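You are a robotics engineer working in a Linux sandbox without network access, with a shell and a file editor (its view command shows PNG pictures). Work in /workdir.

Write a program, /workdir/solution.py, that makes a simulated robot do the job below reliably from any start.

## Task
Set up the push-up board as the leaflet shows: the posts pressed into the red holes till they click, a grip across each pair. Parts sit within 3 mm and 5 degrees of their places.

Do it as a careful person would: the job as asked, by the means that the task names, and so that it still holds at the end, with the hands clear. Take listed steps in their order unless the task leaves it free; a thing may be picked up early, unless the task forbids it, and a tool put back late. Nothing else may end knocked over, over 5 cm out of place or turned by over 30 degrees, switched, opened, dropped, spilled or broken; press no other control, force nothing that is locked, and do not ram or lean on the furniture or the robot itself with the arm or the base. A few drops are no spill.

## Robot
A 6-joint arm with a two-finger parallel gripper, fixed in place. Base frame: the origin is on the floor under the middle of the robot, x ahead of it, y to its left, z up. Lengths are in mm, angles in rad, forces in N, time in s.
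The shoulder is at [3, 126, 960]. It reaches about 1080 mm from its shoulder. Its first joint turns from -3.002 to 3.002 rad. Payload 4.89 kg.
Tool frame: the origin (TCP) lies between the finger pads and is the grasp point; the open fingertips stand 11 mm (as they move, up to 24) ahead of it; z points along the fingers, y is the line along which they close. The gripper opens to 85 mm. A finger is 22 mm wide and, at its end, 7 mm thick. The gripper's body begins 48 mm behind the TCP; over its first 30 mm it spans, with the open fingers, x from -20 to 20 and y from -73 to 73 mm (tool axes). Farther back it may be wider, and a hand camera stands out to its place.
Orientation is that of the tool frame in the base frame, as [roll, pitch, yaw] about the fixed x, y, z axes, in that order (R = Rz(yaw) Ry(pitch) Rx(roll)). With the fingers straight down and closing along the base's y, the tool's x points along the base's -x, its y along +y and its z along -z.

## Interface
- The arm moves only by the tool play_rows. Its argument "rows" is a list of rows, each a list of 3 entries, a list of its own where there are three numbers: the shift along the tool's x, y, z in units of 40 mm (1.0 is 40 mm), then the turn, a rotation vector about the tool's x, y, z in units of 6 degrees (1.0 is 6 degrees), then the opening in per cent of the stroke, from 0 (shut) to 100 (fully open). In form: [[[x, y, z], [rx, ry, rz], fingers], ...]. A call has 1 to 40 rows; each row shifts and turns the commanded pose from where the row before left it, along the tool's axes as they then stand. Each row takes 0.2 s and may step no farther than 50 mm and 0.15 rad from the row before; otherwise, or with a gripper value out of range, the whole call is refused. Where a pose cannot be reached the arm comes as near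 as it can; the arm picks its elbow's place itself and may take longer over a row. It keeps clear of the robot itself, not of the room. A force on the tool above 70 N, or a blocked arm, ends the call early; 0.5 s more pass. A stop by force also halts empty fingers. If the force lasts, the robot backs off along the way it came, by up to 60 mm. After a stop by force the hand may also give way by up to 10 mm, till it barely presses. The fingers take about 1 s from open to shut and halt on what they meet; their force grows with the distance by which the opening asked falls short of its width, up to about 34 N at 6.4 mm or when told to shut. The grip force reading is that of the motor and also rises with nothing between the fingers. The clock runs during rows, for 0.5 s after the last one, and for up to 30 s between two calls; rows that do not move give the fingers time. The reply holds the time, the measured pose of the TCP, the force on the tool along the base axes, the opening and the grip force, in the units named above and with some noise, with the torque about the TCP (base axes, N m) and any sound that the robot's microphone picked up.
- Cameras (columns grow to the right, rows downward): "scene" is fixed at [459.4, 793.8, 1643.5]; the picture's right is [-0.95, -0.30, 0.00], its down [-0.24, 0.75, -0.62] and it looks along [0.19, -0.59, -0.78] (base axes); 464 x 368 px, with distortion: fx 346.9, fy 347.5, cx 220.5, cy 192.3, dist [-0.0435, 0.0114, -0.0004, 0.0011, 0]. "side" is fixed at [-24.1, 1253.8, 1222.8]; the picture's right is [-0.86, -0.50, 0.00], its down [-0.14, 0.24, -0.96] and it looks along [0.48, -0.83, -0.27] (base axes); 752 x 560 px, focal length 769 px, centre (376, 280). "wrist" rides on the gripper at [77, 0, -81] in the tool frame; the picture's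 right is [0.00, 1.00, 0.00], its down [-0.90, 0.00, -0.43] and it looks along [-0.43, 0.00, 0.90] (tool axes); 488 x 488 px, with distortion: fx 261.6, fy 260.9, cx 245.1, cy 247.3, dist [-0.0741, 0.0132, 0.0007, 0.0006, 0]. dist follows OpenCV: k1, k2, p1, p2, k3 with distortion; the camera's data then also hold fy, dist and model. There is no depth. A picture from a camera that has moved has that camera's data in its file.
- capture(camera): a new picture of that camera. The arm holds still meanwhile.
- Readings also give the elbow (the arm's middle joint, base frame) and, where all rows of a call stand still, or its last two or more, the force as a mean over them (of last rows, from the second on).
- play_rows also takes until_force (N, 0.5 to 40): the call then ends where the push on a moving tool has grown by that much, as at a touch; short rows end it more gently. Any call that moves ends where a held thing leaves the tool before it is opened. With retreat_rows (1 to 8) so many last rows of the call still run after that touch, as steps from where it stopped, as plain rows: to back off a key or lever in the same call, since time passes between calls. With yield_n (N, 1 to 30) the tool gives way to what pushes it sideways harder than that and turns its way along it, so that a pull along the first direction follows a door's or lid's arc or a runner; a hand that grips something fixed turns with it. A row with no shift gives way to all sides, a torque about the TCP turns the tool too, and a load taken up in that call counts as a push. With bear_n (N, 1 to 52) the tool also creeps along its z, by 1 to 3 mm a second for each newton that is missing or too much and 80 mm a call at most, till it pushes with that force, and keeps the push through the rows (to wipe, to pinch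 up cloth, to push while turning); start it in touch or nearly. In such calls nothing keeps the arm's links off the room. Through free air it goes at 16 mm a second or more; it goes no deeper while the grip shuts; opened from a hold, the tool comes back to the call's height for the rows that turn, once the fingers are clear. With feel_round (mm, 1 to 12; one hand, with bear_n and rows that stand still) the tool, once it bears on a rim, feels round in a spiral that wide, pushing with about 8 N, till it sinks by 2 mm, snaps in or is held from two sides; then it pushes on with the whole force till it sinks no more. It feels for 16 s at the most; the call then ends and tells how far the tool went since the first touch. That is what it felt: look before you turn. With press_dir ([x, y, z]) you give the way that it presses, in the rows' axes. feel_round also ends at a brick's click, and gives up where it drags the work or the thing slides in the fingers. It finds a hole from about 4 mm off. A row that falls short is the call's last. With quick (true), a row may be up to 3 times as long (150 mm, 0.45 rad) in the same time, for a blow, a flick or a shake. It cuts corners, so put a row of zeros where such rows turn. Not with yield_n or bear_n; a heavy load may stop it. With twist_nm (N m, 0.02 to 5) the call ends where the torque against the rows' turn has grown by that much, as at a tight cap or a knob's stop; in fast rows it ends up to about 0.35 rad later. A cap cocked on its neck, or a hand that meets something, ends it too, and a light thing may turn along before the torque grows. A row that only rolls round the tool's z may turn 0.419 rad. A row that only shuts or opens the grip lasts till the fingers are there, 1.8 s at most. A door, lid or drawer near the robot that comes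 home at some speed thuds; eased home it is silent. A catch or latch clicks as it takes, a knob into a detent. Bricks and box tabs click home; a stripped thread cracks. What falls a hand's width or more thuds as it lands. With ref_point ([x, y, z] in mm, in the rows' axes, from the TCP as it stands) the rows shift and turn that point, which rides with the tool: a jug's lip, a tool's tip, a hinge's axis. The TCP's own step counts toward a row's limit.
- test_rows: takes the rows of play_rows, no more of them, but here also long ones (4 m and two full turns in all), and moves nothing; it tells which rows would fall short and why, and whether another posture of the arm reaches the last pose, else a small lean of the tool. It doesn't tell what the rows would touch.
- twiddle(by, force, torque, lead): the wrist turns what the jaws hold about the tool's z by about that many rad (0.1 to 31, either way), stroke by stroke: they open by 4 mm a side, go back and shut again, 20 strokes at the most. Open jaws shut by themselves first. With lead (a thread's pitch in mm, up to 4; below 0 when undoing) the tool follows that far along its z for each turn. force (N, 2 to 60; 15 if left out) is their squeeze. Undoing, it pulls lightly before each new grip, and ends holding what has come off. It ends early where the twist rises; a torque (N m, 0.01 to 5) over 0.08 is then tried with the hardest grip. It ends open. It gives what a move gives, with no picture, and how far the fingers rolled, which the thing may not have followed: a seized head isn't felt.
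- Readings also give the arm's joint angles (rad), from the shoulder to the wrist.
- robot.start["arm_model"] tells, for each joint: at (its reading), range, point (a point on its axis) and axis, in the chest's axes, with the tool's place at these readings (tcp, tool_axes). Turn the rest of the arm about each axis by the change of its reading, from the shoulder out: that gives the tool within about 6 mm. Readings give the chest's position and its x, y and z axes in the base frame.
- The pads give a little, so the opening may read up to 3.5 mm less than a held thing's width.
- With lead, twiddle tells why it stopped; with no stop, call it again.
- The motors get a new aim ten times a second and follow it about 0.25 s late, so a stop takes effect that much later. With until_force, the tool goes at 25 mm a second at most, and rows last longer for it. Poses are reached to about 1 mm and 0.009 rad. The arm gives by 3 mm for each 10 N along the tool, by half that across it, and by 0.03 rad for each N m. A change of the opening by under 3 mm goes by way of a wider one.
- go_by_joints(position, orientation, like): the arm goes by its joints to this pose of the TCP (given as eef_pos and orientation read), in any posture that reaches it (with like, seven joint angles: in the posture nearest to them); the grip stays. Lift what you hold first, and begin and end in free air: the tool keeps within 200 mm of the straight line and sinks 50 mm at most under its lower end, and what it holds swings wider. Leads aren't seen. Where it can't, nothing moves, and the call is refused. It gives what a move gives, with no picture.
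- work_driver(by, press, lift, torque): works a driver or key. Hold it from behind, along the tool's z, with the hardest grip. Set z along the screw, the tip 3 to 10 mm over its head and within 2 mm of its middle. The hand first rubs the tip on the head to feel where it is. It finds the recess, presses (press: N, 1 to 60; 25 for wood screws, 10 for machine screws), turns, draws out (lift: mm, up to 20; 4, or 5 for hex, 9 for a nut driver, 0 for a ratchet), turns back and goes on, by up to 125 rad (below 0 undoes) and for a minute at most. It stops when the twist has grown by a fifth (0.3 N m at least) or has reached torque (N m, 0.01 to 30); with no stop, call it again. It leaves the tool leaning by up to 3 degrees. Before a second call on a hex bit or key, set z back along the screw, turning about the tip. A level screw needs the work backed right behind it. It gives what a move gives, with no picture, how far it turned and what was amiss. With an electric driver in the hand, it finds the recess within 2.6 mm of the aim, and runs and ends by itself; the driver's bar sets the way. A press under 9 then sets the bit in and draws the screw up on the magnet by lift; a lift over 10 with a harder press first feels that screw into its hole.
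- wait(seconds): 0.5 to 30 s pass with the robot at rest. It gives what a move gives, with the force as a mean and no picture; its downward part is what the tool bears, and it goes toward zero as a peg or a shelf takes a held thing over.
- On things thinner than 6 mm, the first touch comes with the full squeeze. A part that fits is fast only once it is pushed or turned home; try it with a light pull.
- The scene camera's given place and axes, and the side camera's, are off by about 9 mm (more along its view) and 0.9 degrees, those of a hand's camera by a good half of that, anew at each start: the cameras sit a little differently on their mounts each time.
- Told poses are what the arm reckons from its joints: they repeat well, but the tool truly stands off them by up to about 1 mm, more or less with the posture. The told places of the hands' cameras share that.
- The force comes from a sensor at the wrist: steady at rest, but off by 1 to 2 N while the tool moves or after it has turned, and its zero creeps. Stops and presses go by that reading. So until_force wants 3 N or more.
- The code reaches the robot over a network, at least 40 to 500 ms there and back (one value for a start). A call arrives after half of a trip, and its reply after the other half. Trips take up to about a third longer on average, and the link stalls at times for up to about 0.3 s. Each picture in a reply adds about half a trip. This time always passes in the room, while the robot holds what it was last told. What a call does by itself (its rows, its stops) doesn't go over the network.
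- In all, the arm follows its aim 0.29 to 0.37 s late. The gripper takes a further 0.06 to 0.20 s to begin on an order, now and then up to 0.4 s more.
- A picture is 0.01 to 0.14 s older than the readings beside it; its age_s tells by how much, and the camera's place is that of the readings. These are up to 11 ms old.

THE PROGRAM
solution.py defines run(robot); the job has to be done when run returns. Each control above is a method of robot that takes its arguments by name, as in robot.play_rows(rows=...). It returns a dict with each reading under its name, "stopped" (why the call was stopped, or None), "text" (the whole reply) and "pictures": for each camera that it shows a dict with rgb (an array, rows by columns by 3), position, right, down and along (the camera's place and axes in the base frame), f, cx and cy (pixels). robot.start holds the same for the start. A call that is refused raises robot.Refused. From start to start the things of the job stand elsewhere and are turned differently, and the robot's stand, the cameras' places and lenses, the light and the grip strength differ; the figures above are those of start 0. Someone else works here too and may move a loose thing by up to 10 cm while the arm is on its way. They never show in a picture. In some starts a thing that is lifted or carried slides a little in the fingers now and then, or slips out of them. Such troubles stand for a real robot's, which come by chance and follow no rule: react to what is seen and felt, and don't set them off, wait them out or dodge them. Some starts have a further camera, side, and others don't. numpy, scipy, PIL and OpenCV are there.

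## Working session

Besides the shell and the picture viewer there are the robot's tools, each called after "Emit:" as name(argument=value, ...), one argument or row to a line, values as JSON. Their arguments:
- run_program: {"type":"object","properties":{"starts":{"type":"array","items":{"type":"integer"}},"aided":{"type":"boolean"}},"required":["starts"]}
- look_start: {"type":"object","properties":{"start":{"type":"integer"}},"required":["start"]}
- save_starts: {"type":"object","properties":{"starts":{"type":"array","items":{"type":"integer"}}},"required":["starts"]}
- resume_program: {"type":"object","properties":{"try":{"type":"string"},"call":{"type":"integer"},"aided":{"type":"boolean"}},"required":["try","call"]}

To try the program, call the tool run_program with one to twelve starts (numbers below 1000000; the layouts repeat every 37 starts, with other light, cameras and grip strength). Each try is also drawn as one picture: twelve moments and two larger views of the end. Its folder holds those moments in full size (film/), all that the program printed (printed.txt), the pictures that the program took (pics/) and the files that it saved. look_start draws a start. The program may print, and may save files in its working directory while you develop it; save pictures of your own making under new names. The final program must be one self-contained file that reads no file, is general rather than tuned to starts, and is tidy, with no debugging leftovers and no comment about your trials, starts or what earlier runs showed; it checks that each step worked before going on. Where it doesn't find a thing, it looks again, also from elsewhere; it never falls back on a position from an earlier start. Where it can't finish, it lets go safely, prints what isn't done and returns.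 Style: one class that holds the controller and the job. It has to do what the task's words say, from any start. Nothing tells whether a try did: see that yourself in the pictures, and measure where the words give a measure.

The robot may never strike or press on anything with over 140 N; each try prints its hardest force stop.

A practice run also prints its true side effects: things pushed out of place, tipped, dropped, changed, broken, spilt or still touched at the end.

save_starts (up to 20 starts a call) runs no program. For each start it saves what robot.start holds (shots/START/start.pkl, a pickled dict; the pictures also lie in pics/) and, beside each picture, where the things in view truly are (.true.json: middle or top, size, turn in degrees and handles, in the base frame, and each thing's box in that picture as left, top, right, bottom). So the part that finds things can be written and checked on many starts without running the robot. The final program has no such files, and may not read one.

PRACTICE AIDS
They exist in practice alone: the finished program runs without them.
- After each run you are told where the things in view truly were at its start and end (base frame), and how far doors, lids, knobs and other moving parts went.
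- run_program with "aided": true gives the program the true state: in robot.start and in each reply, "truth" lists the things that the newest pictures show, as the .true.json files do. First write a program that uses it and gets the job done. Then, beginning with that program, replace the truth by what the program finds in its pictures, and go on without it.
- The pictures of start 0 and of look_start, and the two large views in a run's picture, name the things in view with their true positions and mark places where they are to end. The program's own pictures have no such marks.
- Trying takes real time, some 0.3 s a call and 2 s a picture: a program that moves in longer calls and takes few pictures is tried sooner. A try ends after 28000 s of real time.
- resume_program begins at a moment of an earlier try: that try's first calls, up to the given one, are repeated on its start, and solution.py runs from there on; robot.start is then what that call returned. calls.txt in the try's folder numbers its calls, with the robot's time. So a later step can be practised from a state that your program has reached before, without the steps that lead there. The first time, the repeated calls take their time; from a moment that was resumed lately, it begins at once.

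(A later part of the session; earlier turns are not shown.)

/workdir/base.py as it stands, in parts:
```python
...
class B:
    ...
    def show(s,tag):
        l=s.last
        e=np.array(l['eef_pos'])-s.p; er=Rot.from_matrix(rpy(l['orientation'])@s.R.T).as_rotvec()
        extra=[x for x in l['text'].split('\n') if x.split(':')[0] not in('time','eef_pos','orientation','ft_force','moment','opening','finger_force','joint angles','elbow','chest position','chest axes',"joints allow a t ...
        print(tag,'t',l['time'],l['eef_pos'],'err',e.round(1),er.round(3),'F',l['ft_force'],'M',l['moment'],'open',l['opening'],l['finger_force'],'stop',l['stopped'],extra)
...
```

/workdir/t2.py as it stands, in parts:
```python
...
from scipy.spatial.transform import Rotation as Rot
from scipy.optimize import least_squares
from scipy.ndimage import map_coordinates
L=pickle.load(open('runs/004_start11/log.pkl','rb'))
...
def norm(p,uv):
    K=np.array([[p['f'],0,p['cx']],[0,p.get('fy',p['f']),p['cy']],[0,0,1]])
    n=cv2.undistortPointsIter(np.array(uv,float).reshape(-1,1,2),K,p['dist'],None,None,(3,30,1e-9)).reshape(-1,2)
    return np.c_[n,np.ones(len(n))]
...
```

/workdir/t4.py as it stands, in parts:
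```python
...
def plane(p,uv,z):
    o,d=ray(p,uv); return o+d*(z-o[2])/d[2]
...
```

```bash
mkdir -p /workdir/src; cd /workdir; cat > src/a_head.py <<'E'
"""Sets up the push-up board: two posts in each pair of red holes, a grip across each pair.

Things are found by matching their edges in the wrist camera's pictures. Poses are 4 x 4
matrices in the base frame; lengths are in mm, angles in rad.
"""
from itertools import product
from types import SimpleNamespace

import cv2
import numpy as np
from scipy.ndimage import maximum_filter
from scipy.spatial.transform import Rotation

X, Y, Z = np.eye(3)

# Board: origin in the middle of its top, y along it, x toward the leaflet.
BOARD_SIZE = np.array([190.0, 560.0, 24.0])
RINGS = np.array([(x, side * y, 0.0) for side in (1, -1) for x, y in (
    (55, 242.7), (-55, 242.7), (55, 174.8), (-55, 174.8), (43.9, 35), (-33.9, 112.5))])
RING_COLOURS = ['red', 'red', 'blue', 'blue', 'yellow', 'yellow'] * 2
RING_RADIUS, HOLE_RADIUS = 24.6, 13.0

# Post: origin at the end of its peg, z toward its spigot; the profile is (z, radius).
POST_PROFILE = np.array([(0, 10.5), (2, 12.5), (18, 12.5), (18.01, 19), (24, 19), (30, 17),
                         (74, 17), (74.01, 8.5), (86, 8.5), (88, 6.5)])
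POST_LENGTH, PEG_LENGTH, SHOULDER, POST_WIDTH = 88.0, 18.0, 74.0, 35.5

# Grip: origin in its middle, x along it, the sockets facing -z.
GRIP_HALF = np.array([74.0, 17.0, 17.0])
GRIP_BAR_END, GRIP_BAR_RADIUS, GRIP_ROUNDING, GRIP_WIDTH = 36.0, 16.0, 3.0, 32.0

# Leaflet: origin in the middle of its front bottom edge, x toward its back.
LEAFLET_WIDTH, LEAFLET_LENGTH, LEAFLET_DEPTH, LEAFLET_LEAN = 420.0, 305.0, 193.0, np.radians(30)

E
cat > src/b_geo.py <<'E'

# ---------------------------------------------------------------- geometry

def pose(position=(0, 0, 0), rotation=(0, 0, 0)):
    """A pose from a position and a rotation vector or matrix."""
    result = np.eye(4)
    rotation = np.asarray(rotation, float)
    result[:3, :3] = rotation if rotation.ndim == 2 else cv2.Rodrigues(rotation)[0]
    result[:3, 3] = position
    return result


def turn(axis, angle):
    return pose(rotation=np.asarray(axis, float) * angle)


def inverse(frame):
    return pose(-frame[:3, 3] @ frame[:3, :3], frame[:3, :3].T)


def apply(frame, points):
    return np.asarray(points, float) @ frame[:3, :3].T + frame[:3, 3]


def unit(vectors):
    return vectors / np.maximum(np.linalg.norm(vectors, axis=-1, keepdims=True), 1e-9)


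def rotation_vector(frame):
    return Rotation.from_matrix(frame[:3, :3]).as_rotvec()


def heading(vector):
    return np.arctan2(vector[1], vector[0])


def box_distance(points, half):
    """Signed distance from a box about the origin."""
    beyond = np.abs(points) - half
    return np.linalg.norm(np.maximum(beyond, 0), axis=-1) + np.minimum(beyond.max(-1), 0)


def box_corners(low, high):
    return np.array(list(product(*zip(low, high))), float)


def fingertip(opening):
    """How far the fingertips stand ahead of the TCP."""
    return np.interp(opening, [0, 20, 40, 60, 85], [24, 23.7, 22, 18.5, 11])

E
cat > src/c_vision.py <<'E'

# ---------------------------------------------------------------- pictures

def make_view(picture):
    """A picture with its camera, its sharp-edge gradients and a mask of what may be used."""
    rgb = np.ascontiguousarray(picture['rgb'][..., :3])
    axes = np.array([picture['right'], picture['down'], picture['along']], float).T
    told = pose(picture['position'], Rotation.from_matrix(axes).as_matrix())
    tone = np.log(rgb.astype(np.float32) + 40)
    band = cv2.GaussianBlur(tone, (0, 0), 0.8) - 0.85 * cv2.GaussianBlur(tone, (0, 0), 2.4)
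    slope = [cv2.Sobel(band, cv2.CV_32F, *order, scale=0.125) for order in ((1, 0), (0, 1))]
    noise = max(np.percentile(np.linalg.norm(np.dstack(slope), axis=2), 30), 0.002)
    return SimpleNamespace(
        rgb=rgb, told=told, pose=told, slope=[s / np.float32(noise) for s in slope],
        focal=np.array([picture['f'], picture.get('fy', picture['f'])], float),
        centre=np.array([picture['cx'], picture['cy']], float),
        dist=np.asarray(picture.get('dist', np.zeros(5)), float),
        free=np.pad(np.ones(np.subtract(rgb.shape[:2], 8), np.uint8), 4))


def pixels(view, points):
    """Where points given in the camera's frame show; those far out of view land outside."""
    flat = points[..., :2] / np.maximum(points[..., 2:], 1e-3)
    x, y = flat[..., 0], flat[..., 1]
    r2 = np.minimum(x * x + y * y, 3.0)
    k1, k2, p1, p2, k3 = view.dist
    skew = np.stack([2 * p1 * x * y + p2 * (r2 + 2 * x * x),
                     2 * p2 * x * y + p1 * (r2 + 2 * y * y)], -1) * (r2 < 3)[..., None]
    bent = flat * (1 + r2 * (k1 + r2 * (k2 + r2 * k3)))[..., None] + skew
    return np.clip(view.centre + view.focal * bent, -3000, 3000)


def project(view, points):
    return pixels(view, apply(inverse(view.pose), points))


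def on_level(view, spots, height):
    """Where the rays through these pixels meet a level plane."""
    lens = np.array([[view.focal[0], 0, view.centre[0]], [0, view.focal[1], view.centre[1]], Z])
    flat = cv2.undistortPoints(np.asarray(spots, float).reshape(-1, 1, 2), lens, view.dist)[:, 0]
    rays = np.c_[flat, np.ones(len(flat))] @ view.pose[:3, :3].T
    eye = view.pose[:3, 3]
    return eye + rays * ((height - eye[2]) / np.minimum(rays[:, 2:], -1e-3))


def sample(image, spots, method=cv2.INTER_LINEAR):
    spots = np.asarray(spots, np.float32)
    if spots.ndim == 2:
        return sample(image, spots[None], method)[0]
    return cv2.remap(image, spots[..., 0], spots[..., 1], method)


def cover(view, mask, points):
    """Clears the mask where the hull of these points shows."""
    points = apply(inverse(view.pose), points)
    points = ((points[:, None] * [[[[0.75]]], [[[1.0]]], [[[0.5]]]]
               + points * [[[[0.25]]], [[[0.0]]], [[[0.5]]]]).reshape(-1, 3))
    points = points[points[:, 2] > 5]
    if len(points) > 2:
        cv2.fillConvexPoly(mask, cv2.convexHull(np.rint(pixels(view, points)).astype(np.int32)), 0)


def hide_gripper(view, hand, opening):
    gap, tip = opening / 2, fingertip(opening)
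    parts = [box_corners((-12.5, gap - 1, tip - 39), (12.5, gap + 9, tip + 1.5)),
             np.r_[box_corners((-9, gap + 5, tip - 8), (9, gap + 11, tip - 8)),
                   box_corners((-15, gap, tip - 55), (15, gap + 27, tip - 38))],
             np.r_[box_corners((-20, gap - 1, tip - 54), (20, gap + 30, tip - 40)),
                   box_corners((-20, 8, -75), (20, 75, -75))],
             box_corners((-20, 0, -80), (32, 36, -55))]
    for part, side in product(parts, (1, -1)):
        cover(view, view.free, apply(hand, part * [1, side, 1]))


def balanced(view):
    """The picture with the colour cast taken out, going by its bright, pale parts."""
    rgb = cv2.GaussianBlur(view.rgb, (0, 0), 0.7).astype(np.float32) + 1
    values = rgb[view.free > 0][::7]
    values = values[values.min(1) > np.percentile(values.min(1), 80)]
    spread = np.ptp(values, axis=1) / values.max(1)
    white = np.median(values[spread <= np.median(spread)], axis=0)
    return rgb * np.clip(white.mean() / white, 0.8, 1.25) / white.mean()


def colour_masks(view):
    hue, saturation, value = cv2.split(cv2.cvtColor(balanced(view), cv2.COLOR_RGB2HSV))
    vivid = (saturation > 0.33) & (value > 0.25) & (view.free > 0)
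    return {'red': vivid & ((hue < 16) | (hue > 340)),
            'wood': vivid & (hue > 20) & (hue < 45) & (value > 0.45),
            'yellow': vivid & (hue > 35) & (hue < 75) & (value > 0.55),
            'blue': vivid & (hue > 185) & (hue < 240),
            'pale': (saturation < 0.3) & (view.free > 0)}


# ---------------------------------------------------------------- edge models
# Each takes the eye in the thing's frame and gives the visible edge points and their tangents.

def circle(centre, radius, angles):
    out = np.c_[np.cos(angles), np.sin(angles), np.zeros(len(angles))]
    return centre + radius * out, np.c_[-out[:, 1], out[:, 0], out[:, 2]]


def segment(start, end, spacing):
    start, end = np.asarray(start, float), np.asarray(end, float)
    count = max(int(np.linalg.norm(end - start) / spacing), 1)
    shares = (np.arange(count)[:, None] + 0.5) / count
    return start + shares * (end - start), np.tile(unit(end - start), (count, 1))


def gather(edges, eye=None, inside=None):
    """Joins edges, leaving out the points that the thing itself hides."""
    points, tangents = (np.concatenate(part) for part in zip(*edges))
    if inside is None:
        return points, tangents
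    steps = np.array([2.5, 5, 8, 12, 17, 23, 31, 42, 56, 75])[:, None, None]
    seen = ~inside(points + steps * unit(eye - points)).any(0)
    return points[seen], tangents[seen]


def inside_post(points):
    radius = np.interp(points[..., 2], *POST_PROFILE.T, left=0, right=0)
    return np.hypot(points[..., 0], points[..., 1]) < radius - 0.4


def post_edges(eye):
    toward, distance = heading(eye), np.hypot(eye[0], eye[1])
    edges = []
    for index, count in ((0, 12), (3, 24), (6, 32), (9, 12)):
        height, radius = POST_PROFILE[index]
        edges.append(circle(height * Z, radius, np.arange(count) * 2 * np.pi / count))
    for index, facing in ((1, 1), (4, 1), (8, -1)):
        height, radius = POST_PROFILE[index]
        if facing * (eye[2] - height) > 0.5 * distance or index == 8 and eye[2] > height:
            away = np.pi * (index == 8) + np.linspace(-1.3, 1.3, 9)
            if index != 4:
                edges.append(circle(height * Z, radius, toward + away))
    for index, side in product((1, 3, 5, 7), (1, -1)):
        (low, radius), (high, _) = POST_PROFILE[index:index + 2]
        if distance > 1.3 * radius:
            angle = toward + side * np.arccos(radius / distance)
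            out = radius * np.array([np.cos(angle), np.sin(angle), 0])
            slant = distance / np.hypot(distance, eye[2] - low)
            edges.append(segment(out + low * Z, out + high * Z, 3.2 / max(slant, 0.2)))
    return gather(edges, eye, inside_post)


def inside_grip(points):
    folded = np.abs(points)
    half = np.r_[(GRIP_HALF[0] - GRIP_BAR_END) / 2, GRIP_HALF[1:]]
    block = box_distance(folded - (GRIP_BAR_END + half[0]) * X, half - GRIP_ROUNDING)
    bar = np.hypot(folded[..., 1], folded[..., 2]) < GRIP_BAR_RADIUS - 0.5
    return (block < GRIP_ROUNDING - 0.5) | bar & (folded[..., 0] < GRIP_BAR_END + 2)


def grip_edges(eye):
    edges = []
    for side in (1, -1):
        out = side * GRIP_BAR_RADIUS * unit(np.cross(X, eye))
        edges.append(segment(out - 28 * X, out + 28 * X, 4))
        half = np.r_[(GRIP_HALF[0] - GRIP_BAR_END) / 2, GRIP_HALF[1:]]
        middle, half = side * (GRIP_BAR_END + half[0]) * X, half - GRIP_ROUNDING
        for along, first, second in product(range(3), (1, -1), (1, -1)):
            line, one, other = np.roll(np.eye(3), -along, axis=0) * [[1], [first], [second]]
            centre = middle + (one + other) * half
            out = unit(np.cross(line, centre - eye))
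            if (out @ one) * (out @ other) > 0:
                centre = centre + GRIP_ROUNDING * out * np.sign(out @ one)
                edges.append(segment(centre - line * half, centre + line * half, 3.5))
    return gather(edges, eye, inside_grip)


def board_edges(eye):
    angles = np.linspace(0.55, 2 * np.pi - 0.55, 30)
    return gather([circle(ring, RING_RADIUS, heading(RINGS[index ^ 1] - ring) + angles)
                   for index, ring in enumerate(RINGS)])


def leaflet_sheet():
    """The printed sheet's frame within the leaflet's: x to the left, y up the slope."""
    slope = np.sin(LEAFLET_LEAN) * X + np.cos(LEAFLET_LEAN) * Z
    return pose(rotation=np.c_[Y, slope, np.cross(Y, slope)])


def leaflet_edges(eye):
    side, top = LEAFLET_WIDTH / 2, LEAFLET_LENGTH
    lines = [(-side, 0, side, 0), (-side, top, side, top), (-side, 0, -side, top),
             (side, 0, side, top), (-202, 143, 202, 143), (-202, 276, 202, 276),
             (101, 8, 101, 276), (0, 143, 0, 276), (-101, 143, -101, 276), (-51, 8, -51, 143),
             (-57, 44, -196, 44), (-57, 91, -196, 91), (-57, 44, -57, 91), (-196, 44, -196, 91)]
    sheet = leaflet_sheet()
    return gather([segment(*apply(sheet, [(a, b, 0), (c, d, 0)]), 16) for a, b, c, d in lines])


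def leaflet_hull(leaflet):
    side = LEAFLET_WIDTH / 2
    corners = np.r_[apply(leaflet_sheet(), [(side, LEAFLET_LENGTH, 0), (-side, LEAFLET_LENGTH, 0)]),
                    box_corners((0, -side, 0), (LEAFLET_DEPTH, side, 0))[::2]]
    return apply(leaflet, corners)


# ---------------------------------------------------------------- matching

def match_edges(view, seen_as, edges, reach):
    """Seeks the model's edges across their length, up to `reach` pixels off.

    seen_as is the thing's pose in the camera's frame. Gives the model's points, the edges'
    normals, the pixels found, how far off they lie and how sure each find is (0 to 1).
    """
    points, tangents = edges(inverse(seen_as)[:3, 3])
    spots = pixels(view, apply(seen_as, points))
    usable = sample(view.free, spots, cv2.INTER_NEAREST) > 0
    if usable.sum() < 4:
        return None
    points, tangents, spots = points[usable], tangents[usable], spots[usable]
    along = unit(pixels(view, apply(seen_as, points + 0.2 * tangents)) - spots)
    normals = along[:, ::-1] * [1, -1]
    offsets = np.arange(-reach - 0.5, reach + 0.51, 0.5)
    lines = spots[:, None] + offsets[:, None] * normals[:, None]
    dx, dy = (sum(sample(slope, lines + shift * along[:, None], cv2.INTER_CUBIC)
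                  for shift in (-1.2, 0, 1.2)) / 3 for slope in view.slope)
    across, lengthwise = (np.linalg.norm(dx * way[:, :1, None] + dy * way[:, 1:, None], axis=2)
                          for way in (normals, along))
    before, here, after = across[:, :-2], across[:, 1:-1], across[:, 2:]
    strength = np.maximum(here - 1.5 * lengthwise[:, 1:-1], 0)
    sure = (here >= before) * (here >= after) * strength ** 2 / (strength ** 2 + 2.0)
    sure *= here > 0.35 * maximum_filter(across, (1, 11))[:, 1:-1]
    merit = sure * (strength + 1) ** 0.2 * np.exp(-0.5 * (offsets[1:-1] / reach) ** 2)
    best = (np.arange(len(points)), merit.argmax(1))
    bend = np.minimum(before[best] - 2 * here[best] + after[best], -1e-6)
    off = offsets[1:-1][best[1]] + np.clip(0.25 * (before[best] - after[best]) / bend, -0.3, 0.3)
    return SimpleNamespace(points=points, normals=normals, off=off, sure=sure[best],
                           found=spots + off[:, None] * normals)


def fit_edges(views, edges, seen_as, spread, reaches):
    """Fits parameters that start at zero, with the given spread, to the edges in the views."""
    spread = np.asarray(spread, float)
    values = np.zeros(len(spread))
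    for reach in reaches:
        normal, pull = np.eye(len(spread)), -values / spread
        for view in views:
            match = match_edges(view, seen_as(values, view), edges, reach)
            if match is None:
                continue
            trials = values + np.r_[np.zeros((1, len(spread))), np.diag(spread * 1e-3)]
            misses = np.array([((pixels(view, apply(seen_as(trial, view), match.points))
                                 - match.found) * match.normals).sum(1) for trial in trials])
            slopes = (misses[1:] - misses[0]) / 1e-3
            weights = match.sure / (1 + (misses[0] / (0.35 * reach)) ** 2) ** 2
            normal += (slopes * weights) @ slopes.T
            pull -= (slopes * weights) @ misses[0]
        values = values + spread * np.linalg.solve(normal, pull)
    return values


def support(views, edges, frame):
    """The share of the model's visible edges that the views bear out, and their number."""
    matches = [match_edges(view, inverse(view.pose) @ frame, edges, 2.0) for view in views]
    merits = [m.sure * np.exp(-0.5 * (m.off / 0.8) ** 2) for m in matches if m is not None]
    merits = np.concatenate(merits + [np.zeros(0)])
    return merits.sum() / (len(merits) + 8), len(merits)


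def fit_pose(views, edges, frame, spread, about=None, reaches=(5, 4, 3, 2, 2, 1.5)):
    """Refines a pose; spread is that of its shift and turn along the axes of `about`."""
    about = pose(frame[:3, 3]) if about is None else about
    local, spread = inverse(about) @ frame, np.asarray(spread, float)
    free = np.eye(6)[spread > 0]

    def moved(values):
        change = values @ free
        return about @ pose(change[:3], change[3:]) @ local

    return moved(fit_edges(views, edges, lambda values, view: inverse(view.pose) @ moved(values),
                           spread[spread > 0], reaches))


def level_grid(area, height, step):
    xs, ys = np.arange(area[0], area[1], step), np.arange(area[2], area[3], step)
    return np.dstack([*np.meshgrid(xs, ys, indexing='ij'), np.full((len(xs), len(ys)), height)])


def edge_field(view, mask, area, height, step, blur):
    """Edge directions (as doubled angles) and the mask, both laid onto a level plane."""
    tensor = ((view.slope[0] + 1j * view.slope[1]) ** 2).sum(2)
    energy = cv2.GaussianBlur(np.abs(tensor).astype(np.float32), (0, 0), 1.3)
    field = tensor / (np.maximum(np.abs(tensor), 1.3 * energy) + 3.0) * mask
    field = cv2.GaussianBlur(np.dstack([field.real, field.imag]).astype(np.float32), (0, 0), blur)
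    spots = project(view, level_grid(area, height, step))
    field = sample(field, spots) @ [1, 1j]
    way = np.sqrt(field)
    way = sum(factor * (way.real * change[..., 0] + way.imag * change[..., 1])
              for factor, change in zip((1, 1j), np.gradient(spots, axis=(0, 1))))
    field = np.abs(field) * np.exp(2j * np.angle(way))
    return field.astype(np.complex64), sample(mask, spots, cv2.INTER_NEAREST)


def scan(views, masks, edges, stances, area, level, count, step=4.0, blur=1.0):
    """The best places in the area for a thing in any of the stances, as (score, pose)."""
    grain, border, cell = 1.5, 450.0, 25
    wide = np.add(area, [-border, border, -border, border])
    fields = [edge_field(view, mask, wide, level, grain, blur) for view, mask in zip(views, masks)]
    places = level_grid(area, 0.0, step)
    scores = np.zeros((len(stances),) + places.shape[:2])
    for i, j in product(*(range(0, size, cell) for size in places.shape[:2])):
        patch = places[i:i + cell, j:j + cell]
        middle = patch.mean((0, 1))
        shifts = patch[:, 0, 0] - middle[0], patch[0, :, 1] - middle[1]
        probes = patch[::4, ::4].reshape(-1, 3) + level * Z
        showing = [(view, field) for view, mask, field in zip(views, masks, fields)
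                   if sample(mask, project(view, probes), cv2.INTER_NEAREST).any()]
        for index, stance in enumerate(stances):
            frame = pose(middle) @ stance
            total, number = np.zeros((2,) + patch.shape[:2])
            for view, (field, usable) in showing:
                eye = view.pose[:3, 3]
                points, tangents = edges(apply(inverse(frame), eye))
                rays, tangents = apply(frame, points) - eye, tangents @ frame[:3, :3].T
                scale = (level - eye[2]) / np.minimum(rays[:, 2], -1)
                ways = (tangents - rays * tangents[:, 2:] / np.minimum(rays[:, 2:], -1)) @ [1, 1j, 0]
                rows, columns = (np.clip(np.rint(
                    (eye[k] + scale[:, None] * (rays[:, k:k + 1] + shifts[k]) - wide[2 * k]) / grain
                ), 0, field.shape[k] - 1).astype(np.int32) for k in (0, 1))
                flat = (rows[:, :, None] * field.shape[1] + columns[:, None]).reshape(len(rays), -1)
                wanted = -np.exp(-2j * np.angle(ways)).astype(np.complex64)
                total += (wanted @ field.take(flat)).real.reshape(total.shape)
                number += usable.take(flat).sum(0).reshape(total.shape)
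            scores[index, i:i + cell, j:j + cell] = total / (number + 60)
    best = scores.max(0)
    peaks = np.argwhere(best == maximum_filter(best, 5))
    peaks = peaks[np.argsort(-best[tuple(peaks.T)])[:count]]
    return [(best[i, j], pose(places[i, j]) @ stances[scores[:, i, j].argmax()]) for i, j in peaks]


def spot_board(view, height):
    """The board's rough pose from the holes in its coloured rings, and how many agree."""
    masks, holes = colour_masks(view), []
    for colour in set(RING_COLOURS):
        contours, nesting = cv2.findContours(masks[colour].astype(np.uint8), cv2.RETR_CCOMP,
                                             cv2.CHAIN_APPROX_NONE)
        for contour, links in zip(contours, nesting[0] if contours else []):
            if links[3] >= 0 and len(contour) >= 6:
                shape = cv2.moments(on_level(view, contour, height)[:, :2].astype(np.float32))
                if 0.35 < shape['m00'] / (np.pi * HOLE_RADIUS ** 2) < 2.2:
                    holes.append((colour, complex(shape['m10'], shape['m01']) / shape['m00']))
    model = RINGS @ [1, 1j, 0]
    pairs = np.array([(ring, spot) for ring, name in zip(model, RING_COLOURS)
                      for colour, spot in holes if colour == name]).reshape(-1, 2)
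    best = np.zeros(len(pairs), bool)
    for (ring, spot), (ring2, spot2) in product(pairs, pairs):
        if abs(ring2 - ring) > 100 and abs(abs((spot2 - spot) / (ring2 - ring)) - 1) < 0.12:
            factor = (spot2 - spot) / (ring2 - ring)
            agree = np.abs(spot + factor * (pairs[:, 0] - ring) - pairs[:, 1]) < 9
            best = agree if agree.sum() > best.sum() else best
    if best.sum() < 5:
        return None, 0
    rings, spots = pairs[best].T
    angle = np.angle(np.vdot(rings - rings.mean(), spots - spots.mean()))
    middle = spots.mean() - np.exp(1j * angle) * rings.mean()
    return pose((middle.real, middle.imag, height), angle * Z), best.sum()


def spot_grips(view, height):
    """Rough poses of grips, from red patches of the size of a grip's bar."""
    red = cv2.morphologyEx(colour_masks(view)['red'].astype(np.uint8), cv2.MORPH_OPEN, np.ones((3, 3)))
    found = []
    for contour in cv2.findContours(red, cv2.RETR_EXTERNAL, cv2.CHAIN_APPROX_NONE)[0]:
        outline = on_level(view, contour, height)[:, :2].astype(np.float32)
        shape = cv2.moments(outline)
        if 1100 < shape['m00'] < 4500 and shape['m00'] > 0.8 * cv2.contourArea(cv2.convexHull(outline)):
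            angle = 0.5 * np.arctan2(2 * shape['mu11'], shape['mu20'] - shape['mu02'])
            found.append(pose((shape['m10'] / shape['m00'], shape['m01'] / shape['m00'], height), angle * Z))
    return found

E
cat > lib.py <<'E'
import pickle, glob, time, json
for f in ('a_head','b_geo','c_vision'): exec(open(f'/workdir/src/{f}.py').read())
np.set_printoptions(suppress=True,linewidth=200)
def load(run):
    L=pickle.load(open(run+'/log.pkl','rb')); V=[]; T={}
    for r in L:
        for t in r['truth']: T[(t['name'],tuple(t['centre']))]=t
        if 'wrist' not in r['pictures'] or 'eef_pos' not in r: continue
        v=make_view(r['pictures']['wrist']); v.hand=pose(r['eef_pos'],Rotation.from_euler('xyz',r['orientation']).as_matrix()); v.opening=r['opening']
        hide_gripper(v,v.hand,v.opening); V.append(v)
    return L,V,list(T.values())
def draw(v,items,s=2,crop=None,g=0.7):
    im=(255*(v.rgb[...,::-1]/255.)**g).astype(np.uint8); im=cv2.resize(im,None,fx=s,fy=s,interpolation=cv2.INTER_CUBIC)
    m=cv2.resize(v.free,None,fx=s,fy=s,interpolation=cv2.INTER_NEAREST); cv2.drawContours(im,cv2.findContours(m,cv2.RETR_LIST,cv2.CHAIN_APPROX_NONE)[0],-1,(255,0,255),1)
    for e,T in items:
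        p,_=e(apply(inverse(T),v.pose[:3,3]))
        for u in project(v,apply(T,p)): cv2.circle(im,tuple(np.rint((u+.5)*s-.5).astype(int).tolist()),1,(0,255,0),-1)
    if crop is not None:
        x,y,w,h=[int(k*s) for k in crop]; im=np.pad(im,((600,600),(600,600),(0,0)))[y+600:y+h+600,x+600:x+w+600]
    return im
def calibrate(V,board):
    def seen(x,v): return inverse(v.told@pose(x[:3],x[3:6]))@board@pose(x[6:9],x[9]*Z)
    x=fit_edges(V,board_edges,seen,[4,4,4,.008,.008,.008,8,8,8,.02],(6,5,4,3,2,2,1.5,1.5))
    for v in V: v.pose=v.told@pose(x[:3],x[3:6])
    return board@pose(x[6:9],x[9]*Z),x
E
cat > t5.py <<'E'
from lib import *
for run in sorted(glob.glob('runs/006_*')):
    L,V,T=load(run); t=time.time()
    bt=[x for x in T if x['name']=='push-up board'][0]['centre']
    o=''
    for c in ('scene','side'):
        b,n=spot_board(make_view(L[0]['pictures'][c]),764); o+=f"{c} {n} {None if b is None else (b[:2,3]-bt[:2]).round()} "
    S=[spot_board(v,764) for v in V]; b=max(S,key=lambda s:s[1])[0]
    b,x=calibrate(V[1:],b)
    print(run[9:],o,[int(s[1]) for s in S],(b[:3,3]-bt-[0,0,12]).round(2),x[:3].round(1),x[3:6].round(4),[round(float(support([v],board_edges,b)[0]),2) for v in V],round(time.time()-t,1))
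E
python3 t5.py
```

```text
start11 scene 5 [ 33. -13.] side 12 [-0. -0.]  [0, 12, 7, 6, 12, 7, 9, 0] [-0.92  0.19  0.26] [ 2.2 -2.  -0.3] [-0.0064 -0.0031  0.003 ] [0.73, 0.94, 0.94, 0.94, 0.95, 0.93, 0.93, 0.91] 0.5
start14 scene 12 [-36.  32.] side 6 [-4. 24.]  [5, 12, 7, 6, 12, 6, 8, 7] [ 0.7  -0.84  0.33] [ 3.   1.2 -1.7] [-0.0014  0.0112 -0.0061] [0.2, 0.84, 0.87, 0.87, 0.88, 0.85, 0.85, 0.88] 0.4
start16 scene 10 [ -0. -20.] side 7 [13.  6.]  [8, 12, 7, 6, 12, 7, 6, 0] [0.6  1.24 0.65] [-2.1  1.5 -2. ] [ 0.0032 -0.0013 -0.0029] [0.49, 0.88, 0.91, 0.9, 0.89, 0.86, 0.78, 0.86] 0.4
start19 scene 12 [ 0. 10.] side 12 [ 14. -37.]  [7, 12, 7, 6, 12, 6, 7, 7] [0.47 0.96 0.3 ] [-1.7 -1.3  4. ] [-0.0056  0.0173  0.0003] [0.34, 0.93, 0.91, 0.9, 0.93, 0.92, 0.92, 0.91] 0.7
start22 scene 10 [-16.  13.] side 12 [15. -8.]  [12, 12, 7, 6, 12, 7, 7, 0] [ 0.27 -0.63 -0.18] [-0.4  2.6  0.4] [0.0032 0.0055 0.0045] [0.42, 0.81, 0.77, 0.86, 0.81, 0.81, 0.78, 0.73] 0.6
start26 scene 12 [ 26. -12.] side 11 [-2. -2.]  [9, 11, 7, 6, 11, 6, 9, 0] [-6.57 -0.9  -0.89] [ 1.3 -0.5  8.6] [-0.0088  0.0016  0.0004] [0.32, 0.91, 0.94, 0.27, 0.53, 0.9, 0.27, 0.16] 0.4
start3 scene 11 [16. 29.] side 5 [13. -6.]  [11, 12, 7, 6, 12, 7, 11, 0] [ 0.93  0.77 -0.22] [-0.8  1.4 -1.3] [-0.0022 -0.0002 -0.0007] [0.54, 0.95, 0.94, 0.94, 0.96, 0.95, 0.94, 0.93] 1.0
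start32 scene 0 None side 11 [ 24. -25.]  [11, 12, 7, 6, 12, 7, 10, 0] [-1.36  3.63  4.36] [ 4.   3.9 -7.2] [-0.0005 -0.0119  0.0065] [0.21, 0.94, 0.94, 0.94, 0.96, 0.94, 0.34, 0.31] 0.5
start34 scene 10 [1. 6.] side 11 [ 2. -8.]  [8, 12, 7, 6, 12, 7, 9, 0] [-0.31 -0.7   0.37] [-0.4 -0.3 -1.8] [ 0.0058  0.0021 -0.0013] [0.49, 0.92, 0.94, 0.93, 0.93, 0.91, 0.92, 0.9] 0.4
start4 scene 11 [8. 1.] side 11 [-6. -3.]  [6, 12, 7, 6, 12, 6, 9, 0] [ 1.1  -0.22 -0.04] [1.5 1.9 7.8] [0.0085 0.0072 0.0043] [0.52, 0.94, 0.95, 0.93, 0.95, 0.9, 0.95, 0.91] 0.7
start7 scene 12 [13. -3.] side 6 [-17.  11.]  [11, 10, 7, 6, 11, 7, 5, 5] [ 0.28 -1.89 -0.54] [ 6.4  1.4 -4.4] [ 0.0038  0.0009 -0.0027] [0.22, 0.86, 0.88, 0.86, 0.93, 0.95, 0.84, 0.61] 0.4
start8 scene 8 [ 17. -21.] side 0 None  [8, 11, 7, 6, 12, 6, 7, 0] [ 0.32 -0.34 -0.02] [-0.9 -0.1 11.7] [-0.011  -0.0023 -0.0057] [0.3, 0.85, 0.91, 0.9, 0.91, 0.89, 0.85, 0.86] 0.8
```

```bash
cd /workdir; python3 - <<'E'
s=open('src/c_vision.py').read()
s=s.replace('''def fit_edges(views, edges, seen_as, spread, reaches):
    """Fits parameters that start at zero, with the given spread, to the edges in the views."""
    spread = np.asarray(spread, float)
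    values = np.zeros(len(spread))
''','''def fit_edges(views, edges, seen_as, spread, reaches, values=None):
    """Fits parameters, expected within `spread` of zero, to the edges in the views."""
    spread = np.asarray(spread, float)
    values = np.zeros(len(spread)) if values is None else values
''')
s=s.replace('''def spot_grips(''','''def calibrate(views, board):
    """The hand camera's true place on its mount and the board's pose, from several views."""
    def seen_as(values, view):
        return (inverse(view.told @ pose(values[:3], values[3:6]))
                @ board @ pose(values[6:9], values[9] * Z))

    sightings = []
    for view in views:
        rough = spot_board(view, board[2, 3])[0]
        if rough is not None:
            spots = project(view, apply(fit_pose([view], board_edges, rough, [6] * 3 + [0.02] * 3), RINGS))
            shown = sample(view.free, spots, cv2.INTER_NEAREST) > 0
            sightings.append((view, RINGS[shown], spots[shown]))
    spread = np.array([3, 3, 6, 0.01, 0.01, 0.01, 30, 30, 10, 0.05])
    values = least_squares(lambda values: np.concatenate(
        [values / spread] + [(pixels(view, apply(seen_as(values, view), rings)) - spots).ravel()
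                             for view, rings, spots in sightings]),
        np.zeros(len(spread)), loss='soft_l1', x_scale=spread).x
    values = fit_edges(views, board_edges, seen_as, spread, (3, 2, 2, 1.5), values)
    return pose(values[:3], values[3:6]), board @ pose(values[6:9], values[9] * Z)


def spot_grips(''')
open('src/c_vision.py','w').write(s)
s=open('src/a_head.py').read().replace("from scipy.spatial","from scipy.optimize import least_squares\nfrom scipy.spatial"); open('src/a_head.py','w').write(s)
s=open('lib.py').read(); s=s[:s.index('def calibrate')]+'''def setup(run):
    L,V,T=load(run)
    b=max([spot_board(v,764) for v in V],key=lambda s:s[1])[0]
    c,b=calibrate(V[1:],b)
    for v in V: v.pose=v.told@c
    return V,T,b,c
'''
open('lib.py','w').write(s)
E
cat > t6.py <<'E'
from lib import *
ims=[]
for run in sorted(glob.glob('runs/006_*')):
    V,T,b,c=setup(run); V=V[1:]
    bt=[x for x in T if x['name']=='push-up board'][0]['centre']
    print(run[9:],(b[:3,3]-bt-[0,0,12]).round(2),c[:3,3].round(1),[round(float(support([v],board_edges,b)[0]),2) for v in V])
    t=time.time(); tz=b[2,3]-24; bx,by=b[:2,3]
    r=scan(V,[v.free for v in V],leaflet_edges,[pose((0,0,tz),a*Z) for a in np.arange(-.2,.21,.025)],(bx+100,bx+260,by-200,by+200),tz+60,2,step=4,blur=1.5)
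    lf=fit_pose(V,leaflet_edges,r[0][1],[8,8,0,0,0,.03])
    lt=[x for x in T if x['name']=='leaflet']
    print('  leaflet',[round(float(x[0]),2) for x in r],round(support(V,leaflet_edges,lf)[0],2),apply(lf,[96.5,0,0]).round(),np.degrees(heading(lf[:3,0])).round(1)-90,lt and (lt[0]['centre'],lt[0]['yaw']),round(time.time()-t,1))
    t=time.time(); M=[v.free.copy() for v in V]
    for v,m in zip(V,M): cover(v,m,leaflet_hull(lf))
    r=scan(V,M,post_edges,[pose((0,0,tz+2))],(bx-210,bx+400,by-640,by+410),tz+60,7,step=3)
    t1=time.time()-t
    P=np.array([x['centre'] for x in T if x['name']=='handle post'])
    o=''; it=[(leaflet_edges,lf)]
    for s,p in r:
        p=fit_pose(V,post_edges,p,[3,3,3,0,0,0],reaches=(3,2,2,1.5)); e=p[:3,3]+[0,0,44]-P; k=np.linalg.norm(e,axis=1).argmin()
        o+=f" | {s:.2f} {support(V,post_edges,p)[0]:.2f} "+(str(e[k].round(1)) if np.linalg.norm(e[k])<20 else 'x')
        it.append((post_edges,p))
    print('  posts',o,round(t1,1),round(time.time()-t,1))
    if run[-2:] in('11','22'): ims.append(draw(V[5],it,2))
cv2.imwrite('v/a.png',np.hstack(ims))
E
python3 t6.py
```

```text
start11 [-0.92  0.19  0.27] [ 2.2 -2.  -0.3] [0.94, 0.94, 0.94, 0.95, 0.93, 0.93, 0.91]
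  leaflet [0.37, 0.21] 0.55 [788.  74. 740.] -95.9 ([789.0, 76.0, 873.0], -96.0) 1.5
  posts  | 0.31 0.46 [-0.8 -0.2  1. ] | 0.31 0.49 [-0.6 -0.3  0.4] | 0.18 0.28 x | 0.16 0.23 x | 0.16 0.27 x | 0.15 0.25 x | 0.15 0.21 x 1.6 1.9
start14 [ 0.7  -0.83  0.31] [ 3.   1.1 -1.7] [0.84, 0.87, 0.87, 0.88, 0.85, 0.85, 0.88]
  leaflet [0.38, 0.22] 0.53 [852. 275. 740.] -88.9 ([850.0, 277.0, 873.0], -89.0) 1.2
  posts  | 0.28 0.44 [ 1.9 -0.9  0.2] | 0.28 0.39 [ 0.3 -0.5  0.7] | 0.28 0.45 [ 1.9 -1.   0.6] | 0.28 0.41 [ 1.5 -1.4  0.4] | 0.16 0.21 x | 0.16 0.25 x | 0.15 0.27 x 1.6 1.9
start16 [0.65 1.22 0.58] [-2.1  1.4 -2. ] [0.88, 0.91, 0.9, 0.89, 0.86, 0.79, 0.85]
  leaflet [0.36, 0.22] 0.46 [797. 171. 741.] -91.4 ([798.0, 170.0, 873.0], -91.0) 1.4
  posts  | 0.29 0.46 [2.5 0.2 0.8] | 0.29 0.43 [0.1 0.3 0.5] | 0.29 0.42 [0.9 0.7 0.7] | 0.25 0.43 [-0.5  0.5  0.8] | 0.17 0.30 x | 0.16 0.24 x | 0.16 0.28 x 1.6 1.8
start19 [0.47 0.97 0.28] [-1.7 -1.3  4. ] [0.93, 0.91, 0.9, 0.93, 0.92, 0.92, 0.91]
  leaflet [0.4, 0.2] 0.63 [849. 260. 740.] -90.5 ([847.0, 261.0, 873.0], -91.0) 1.3
  posts  | 0.31 0.67 [1.  0.8 0.7] | 0.31 0.54 [-0.1  1.3  0.5] | 0.28 0.57 [0.1 0.2 0.7] | 0.28 0.42 [ 1.1 -0.3  1.8] | 0.15 0.20 x | 0.15 0.23 x | 0.14 0.24 x 1.7 1.9
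start22 [ 0.34 -0.61 -0.21] [-0.4  2.3  0.4] [0.81, 0.77, 0.85, 0.81, 0.81, 0.79, 0.72]
  leaflet [0.33, 0.19] 0.49 [780. 250. 740.] -95.6 ([780.0, 252.0, 873.0], -95.0) 1.3
  posts  | 0.28 0.40 [-1.   0.3  0.8] | 0.26 0.38 [-0.5 -1.2  0.4] | 0.24 0.37 [ 0.2 -1.3 -0.5] | 0.24 0.35 [-0.2 -1.   0.4] | 0.15 0.23 x | 0.14 0.18 x | 0.13 0.22 x 1.6 1.8
start26 [-0.24 -0.11 -0.05] [ 0.8  6.1 11.2] [0.93, 0.9, 0.87, 0.9, 0.94, 0.94, 0.9]
  leaflet [0.34, 0.2] 0.5 [773.  82. 740.] -96.9 ([772.0, 84.0, 873.0], -97.0) 1.3
  posts  | 0.31 0.47 [0.1 0.8 1.4] | 0.31 0.52 [-1.   0.5  0.9] | 0.30 0.50 [-1.4 -0.1 -0.1] | 0.18 0.28 x | 0.16 0.23 x | 0.16 0.22 x | 0.15 0.24 x 1.7 1.9
start3 [ 0.93  0.77 -0.21] [-0.8  1.4 -1.3] [0.95, 0.94, 0.94, 0.96, 0.95, 0.94, 0.93]
  leaflet [0.38, 0.22] 0.6 [797. 125. 740.] -93.0 ([796.0, 124.0, 873.0], -93.0) 1.4
  posts  | 0.30 0.51 [0.7 0.3 0.4] | 0.30 0.48 [1.2 1.6 0.9] | 0.27 0.49 [1.  0.  0.5] | 0.26 0.56 [-0.1  1.1 -0.1] | 0.16 0.19 x | 0.15 0.17 x | 0.15 0.24 x 1.7 1.9
start32 [-0.92 -0.29 -0.04] [ 0.5  2.6 -2.8] [0.95, 0.95, 0.94, 0.96, 0.91, 0.95, 0.93]
  leaflet [0.37, 0.21] 0.53 [901.  20. 740.] -91.8 ([901.0, 24.0, 873.0], -92.0) 1.3
  posts  | 0.32 0.52 [-0.8 -0.2  0.4] | 0.31 0.56 [-0.7 -0.2 -0.5] | 0.29 0.48 [-1.3 -0.5  0.8] | 0.28 0.52 [-1.  -1.2 -0.1] | 0.20 0.25 x | 0.19 0.14 x | 0.17 0.19 x 1.7 2.0
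start34 [-0.31 -0.7   0.38] [-0.4 -0.3 -1.8] [0.92, 0.94, 0.93, 0.93, 0.91, 0.92, 0.9]
  leaflet [0.38, 0.22] 0.55 [808. 225. 740.] -86.3 ([808.0, 228.0, 873.0], -87.0) 1.5
  posts  | 0.38 0.47 [ 0.1 -0.7 -2.1] | 0.31 0.56 [-1.  -1.   0.2] | 0.30 0.47 [-2.3  0.7  1.1] | 0.29 0.47 [ 0.9 -1.   0.6] | 0.15 0.20 x | 0.14 0.20 x | 0.14 0.19 x 1.7 2.0
start4 [ 1.1  -0.18 -0.03] [1.6 1.9 7.8] [0.94, 0.95, 0.93, 0.95, 0.9, 0.95, 0.91]
  leaflet [0.36, 0.23] 0.55 [879. 108. 740.] -90.3 ([877.0, 112.0, 873.0], -90.0) 1.4
  posts  | 0.30 0.54 [ 0.8  0.1 -0.3] | 0.29 0.48 [1.3 0.  0.4] | 0.28 0.49 [0.6 0.2 0.1] | 0.22 0.41 [ 1.4 -1.1 -0.1] | 0.16 0.31 x | 0.16 0.32 x | 0.15 0.24 x 1.7 2.0
start7 [ 0.16 -0.88  0.85] [ 7.3  2.1 -5.7] [0.86, 0.87, 0.86, 0.93, 0.95, 0.9, 0.86]
  leaflet [0.35, 0.2] 0.54 [930.  59. 741.] -91.5 ([930.0, 61.0, 873.0], -91.0) 1.4
  posts  | 0.34 0.52 [-0.  -1.4  2.1] | 0.33 0.57 [ 0.7 -0.3  0.3] | 0.28 0.44 [ 0.6 -0.3  1.2] | 0.26 0.45 [-1.8 -0.9  2.6] | 0.18 0.22 x | 0.15 0.23 x | 0.14 0.28 x 1.7 1.9
start8 [ 0.34 -0.37 -0.13] [-0.9 -0.2 11.8] [0.86, 0.91, 0.91, 0.91, 0.89, 0.85, 0.86]
  leaflet [0.39, 0.24] 0.5 [900. 256. 740.] -88.6 ([901.0, 255.0, 873.0], -89.0) 1.3
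  posts  | 0.37 0.46 [ 1.4 -0.4 -1.9] | 0.33 0.48 [-1.2 -1.1  0.9] | 0.32 0.44 [ 0.7 -1.2  0.5] | 0.27 0.40 [ 0.3 -1.5  0.8] | 0.16 0.20 x | 0.15 0.19 x | 0.15 0.34 x 1.7 1.9
```

View /workdir/v/a.png

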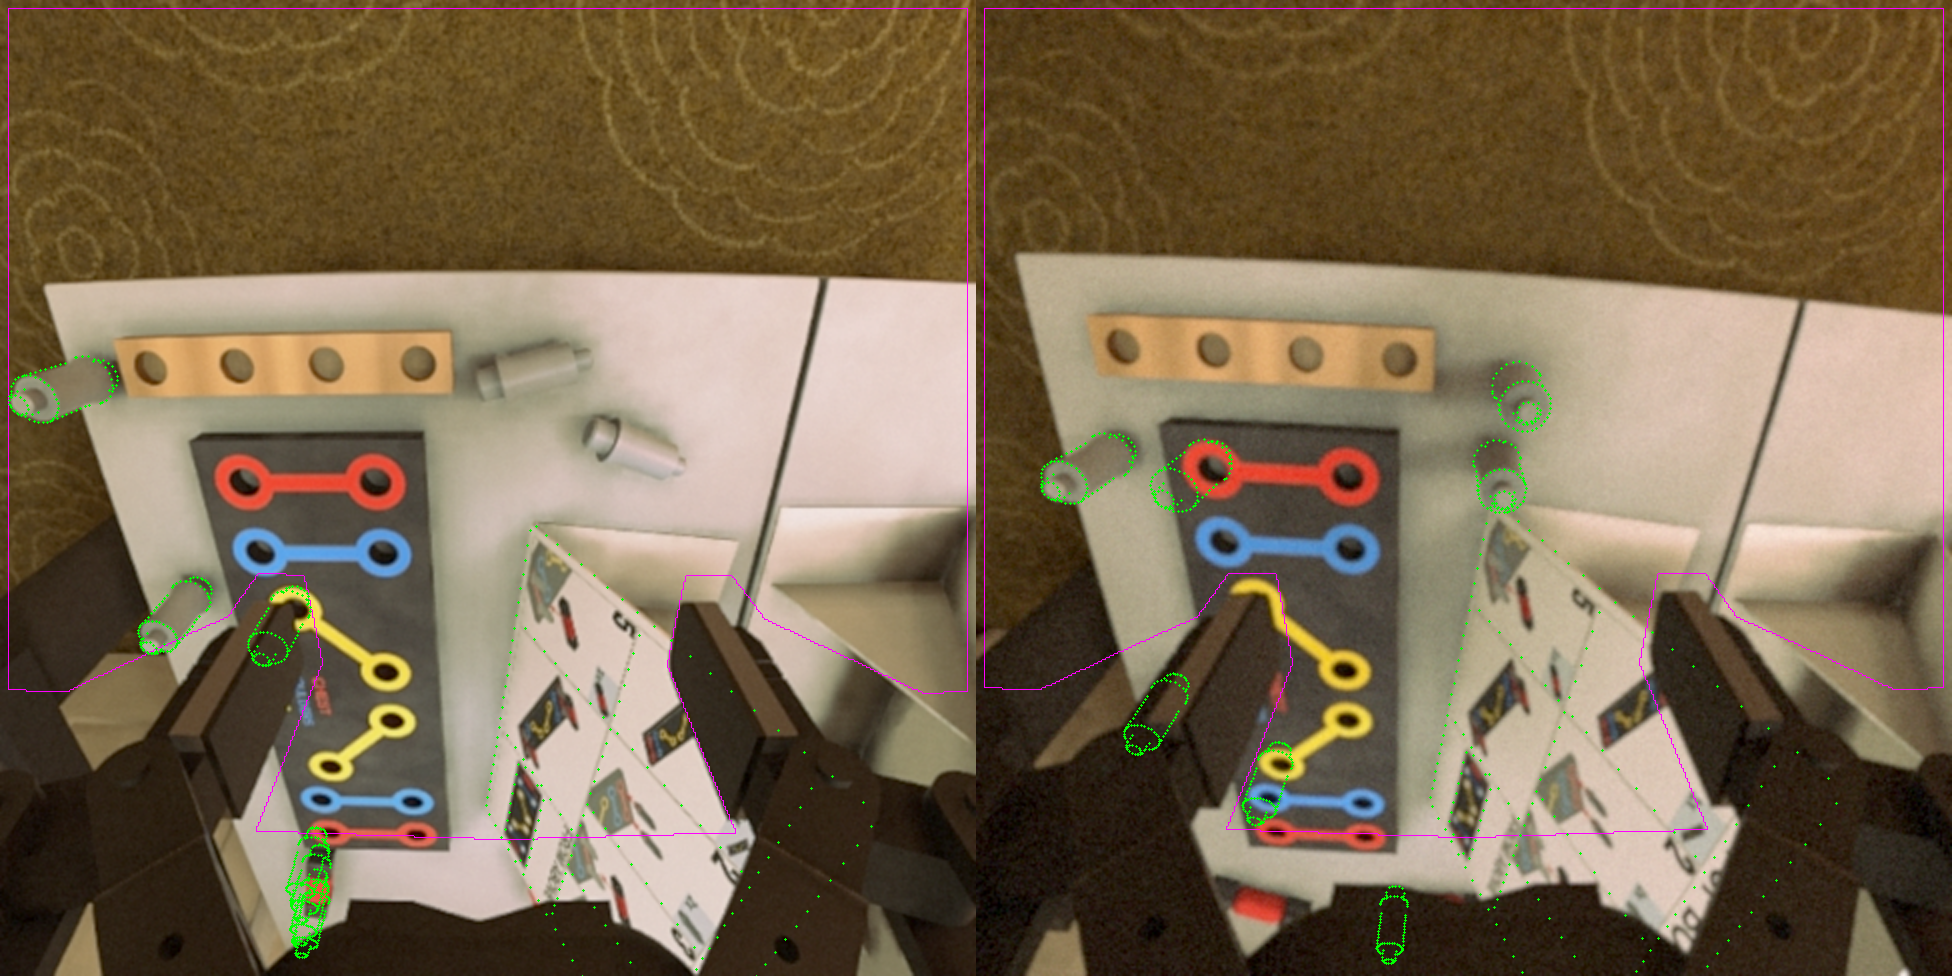

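```bash
cd /workdir; cat >> lib.py <<'E'
def pic(f):
    p=json.load(open(f[:-4]+'.json')); p['rgb']=cv2.imread(f)[...,::-1]; return make_view(p)
MOUNT=pose((77,0,-81.2),(-0.3487,-0.3487,1.5417))
E
cat > t7.py <<'E'
from lib import *
V=[pic(f) for f in sorted(glob.glob('runs/004_start11/pics/*wrist.png'))]
for v in V: hide_gripper(v,v.told@inverse(MOUNT),85)
c,b=calibrate(V,spot_board(V[1],764)[0])
for v in V: v.pose=v.told@c
a=np.radians(15)
sets=[(V[4:7],pose((362,430,740)),[3,3,3,0,0,0])]
for (x,y,a) in ((712,431,15),(797,369,-24)):
    sets.append((V[7:10],pose((x,y,757),np.radians(a)*Z)@turn(Y,np.radians(93))@pose((0,0,-44)),[3,3,3,.05,.05,.1]))
W=[pic(f) for f in sorted(glob.glob('runs/005_start0/pics/*wrist.png'))]
for v,o in zip(W,[85,60,60,35,35,35,35,60,60,60,36,36,36,36,60,60]): hide_gripper(v,v.told@inverse(MOUNT),o)
c,b=calibrate(W[:16],spot_board(W[0],764)[0]); print(c[:3,3],b[:3,3])
for v in W: v.pose=v.told@c
sets+=[(W[1:4],pose((593,475,740)),[3,3,3,0,0,0]),(W[8:11],pose((587,330,740)),[3,3,3,0,0,0]),(W[6:8],pose((785,442.7,746)),[3,3,3,0,0,0])]
def total():
    s=[]
    for k,(vs,T,sp) in enumerate(sets):
        T=fit_pose(vs,post_edges,T,sp,reaches=(3,2,1.5)); sets[k]=(vs,T,sp); s.append(support(vs,post_edges,T)[0])
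    return s
total(); print(np.round(total(),2))
groups=[([5,6],1),([7,8],1),([9],1),([3,4],1),([1,2],1),([0],1),([6,7],0),([8],0),([4],0),([2,3],0)]
for rep in range(2):
  for idx,col in groups:
    base=POST_PROFILE[idx,col].copy(); r=[]
    ds=np.array([-1,-.5,0,.5,1])*(1 if col else 2)*(1-.5*rep)
    for d in ds: POST_PROFILE[idx,col]=base+d; r.append(np.mean(total()))
    POST_PROFILE[idx,col]=base+ds[np.argmax(r)]
print(POST_PROFILE.tolist(),np.round(total(),2),[apply(T,[0,0,44]).round(1) for _,T,_ in sets])
cv2.imwrite('v/a.png',np.hstack([draw(V[5],[(post_edges,sets[0][1])],4,(190,190,100,140)),draw(V[9],[(post_edges,s[1]) for s in sets[1:3]],4,(180,170,200,140)),draw(W[3],[(post_edges,sets[3][1])],2.8,(170,240,150,200))]))
E
python3 t7.py
```

```text
[ 0.04707479 -0.33658525  2.18663677] [730.80143995 200.62260997 769.42573142]
[0.41 0.52 0.6  0.26 0.29 0.36]
[[0.0, 10.75], [2.0, 12.25], [19.0, 12.25], [19.01, 19.0], [24.5, 19.0], [30.0, 16.0], [74.0, 16.0], [74.01, 8.5], [85.0, 8.5], [88.0, 7.75]] [0.64 0.58 0.67 0.64 0.65 0.6 ] [array([361. , 430. , 781.9]), array([710.3, 430.9, 756.9]), array([795. , 368.6, 755.9]), array([593.7, 474.2, 788. ]), array([587.7, 329.5, 788.3]), array([785.9, 442.2, 793.3])]
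```

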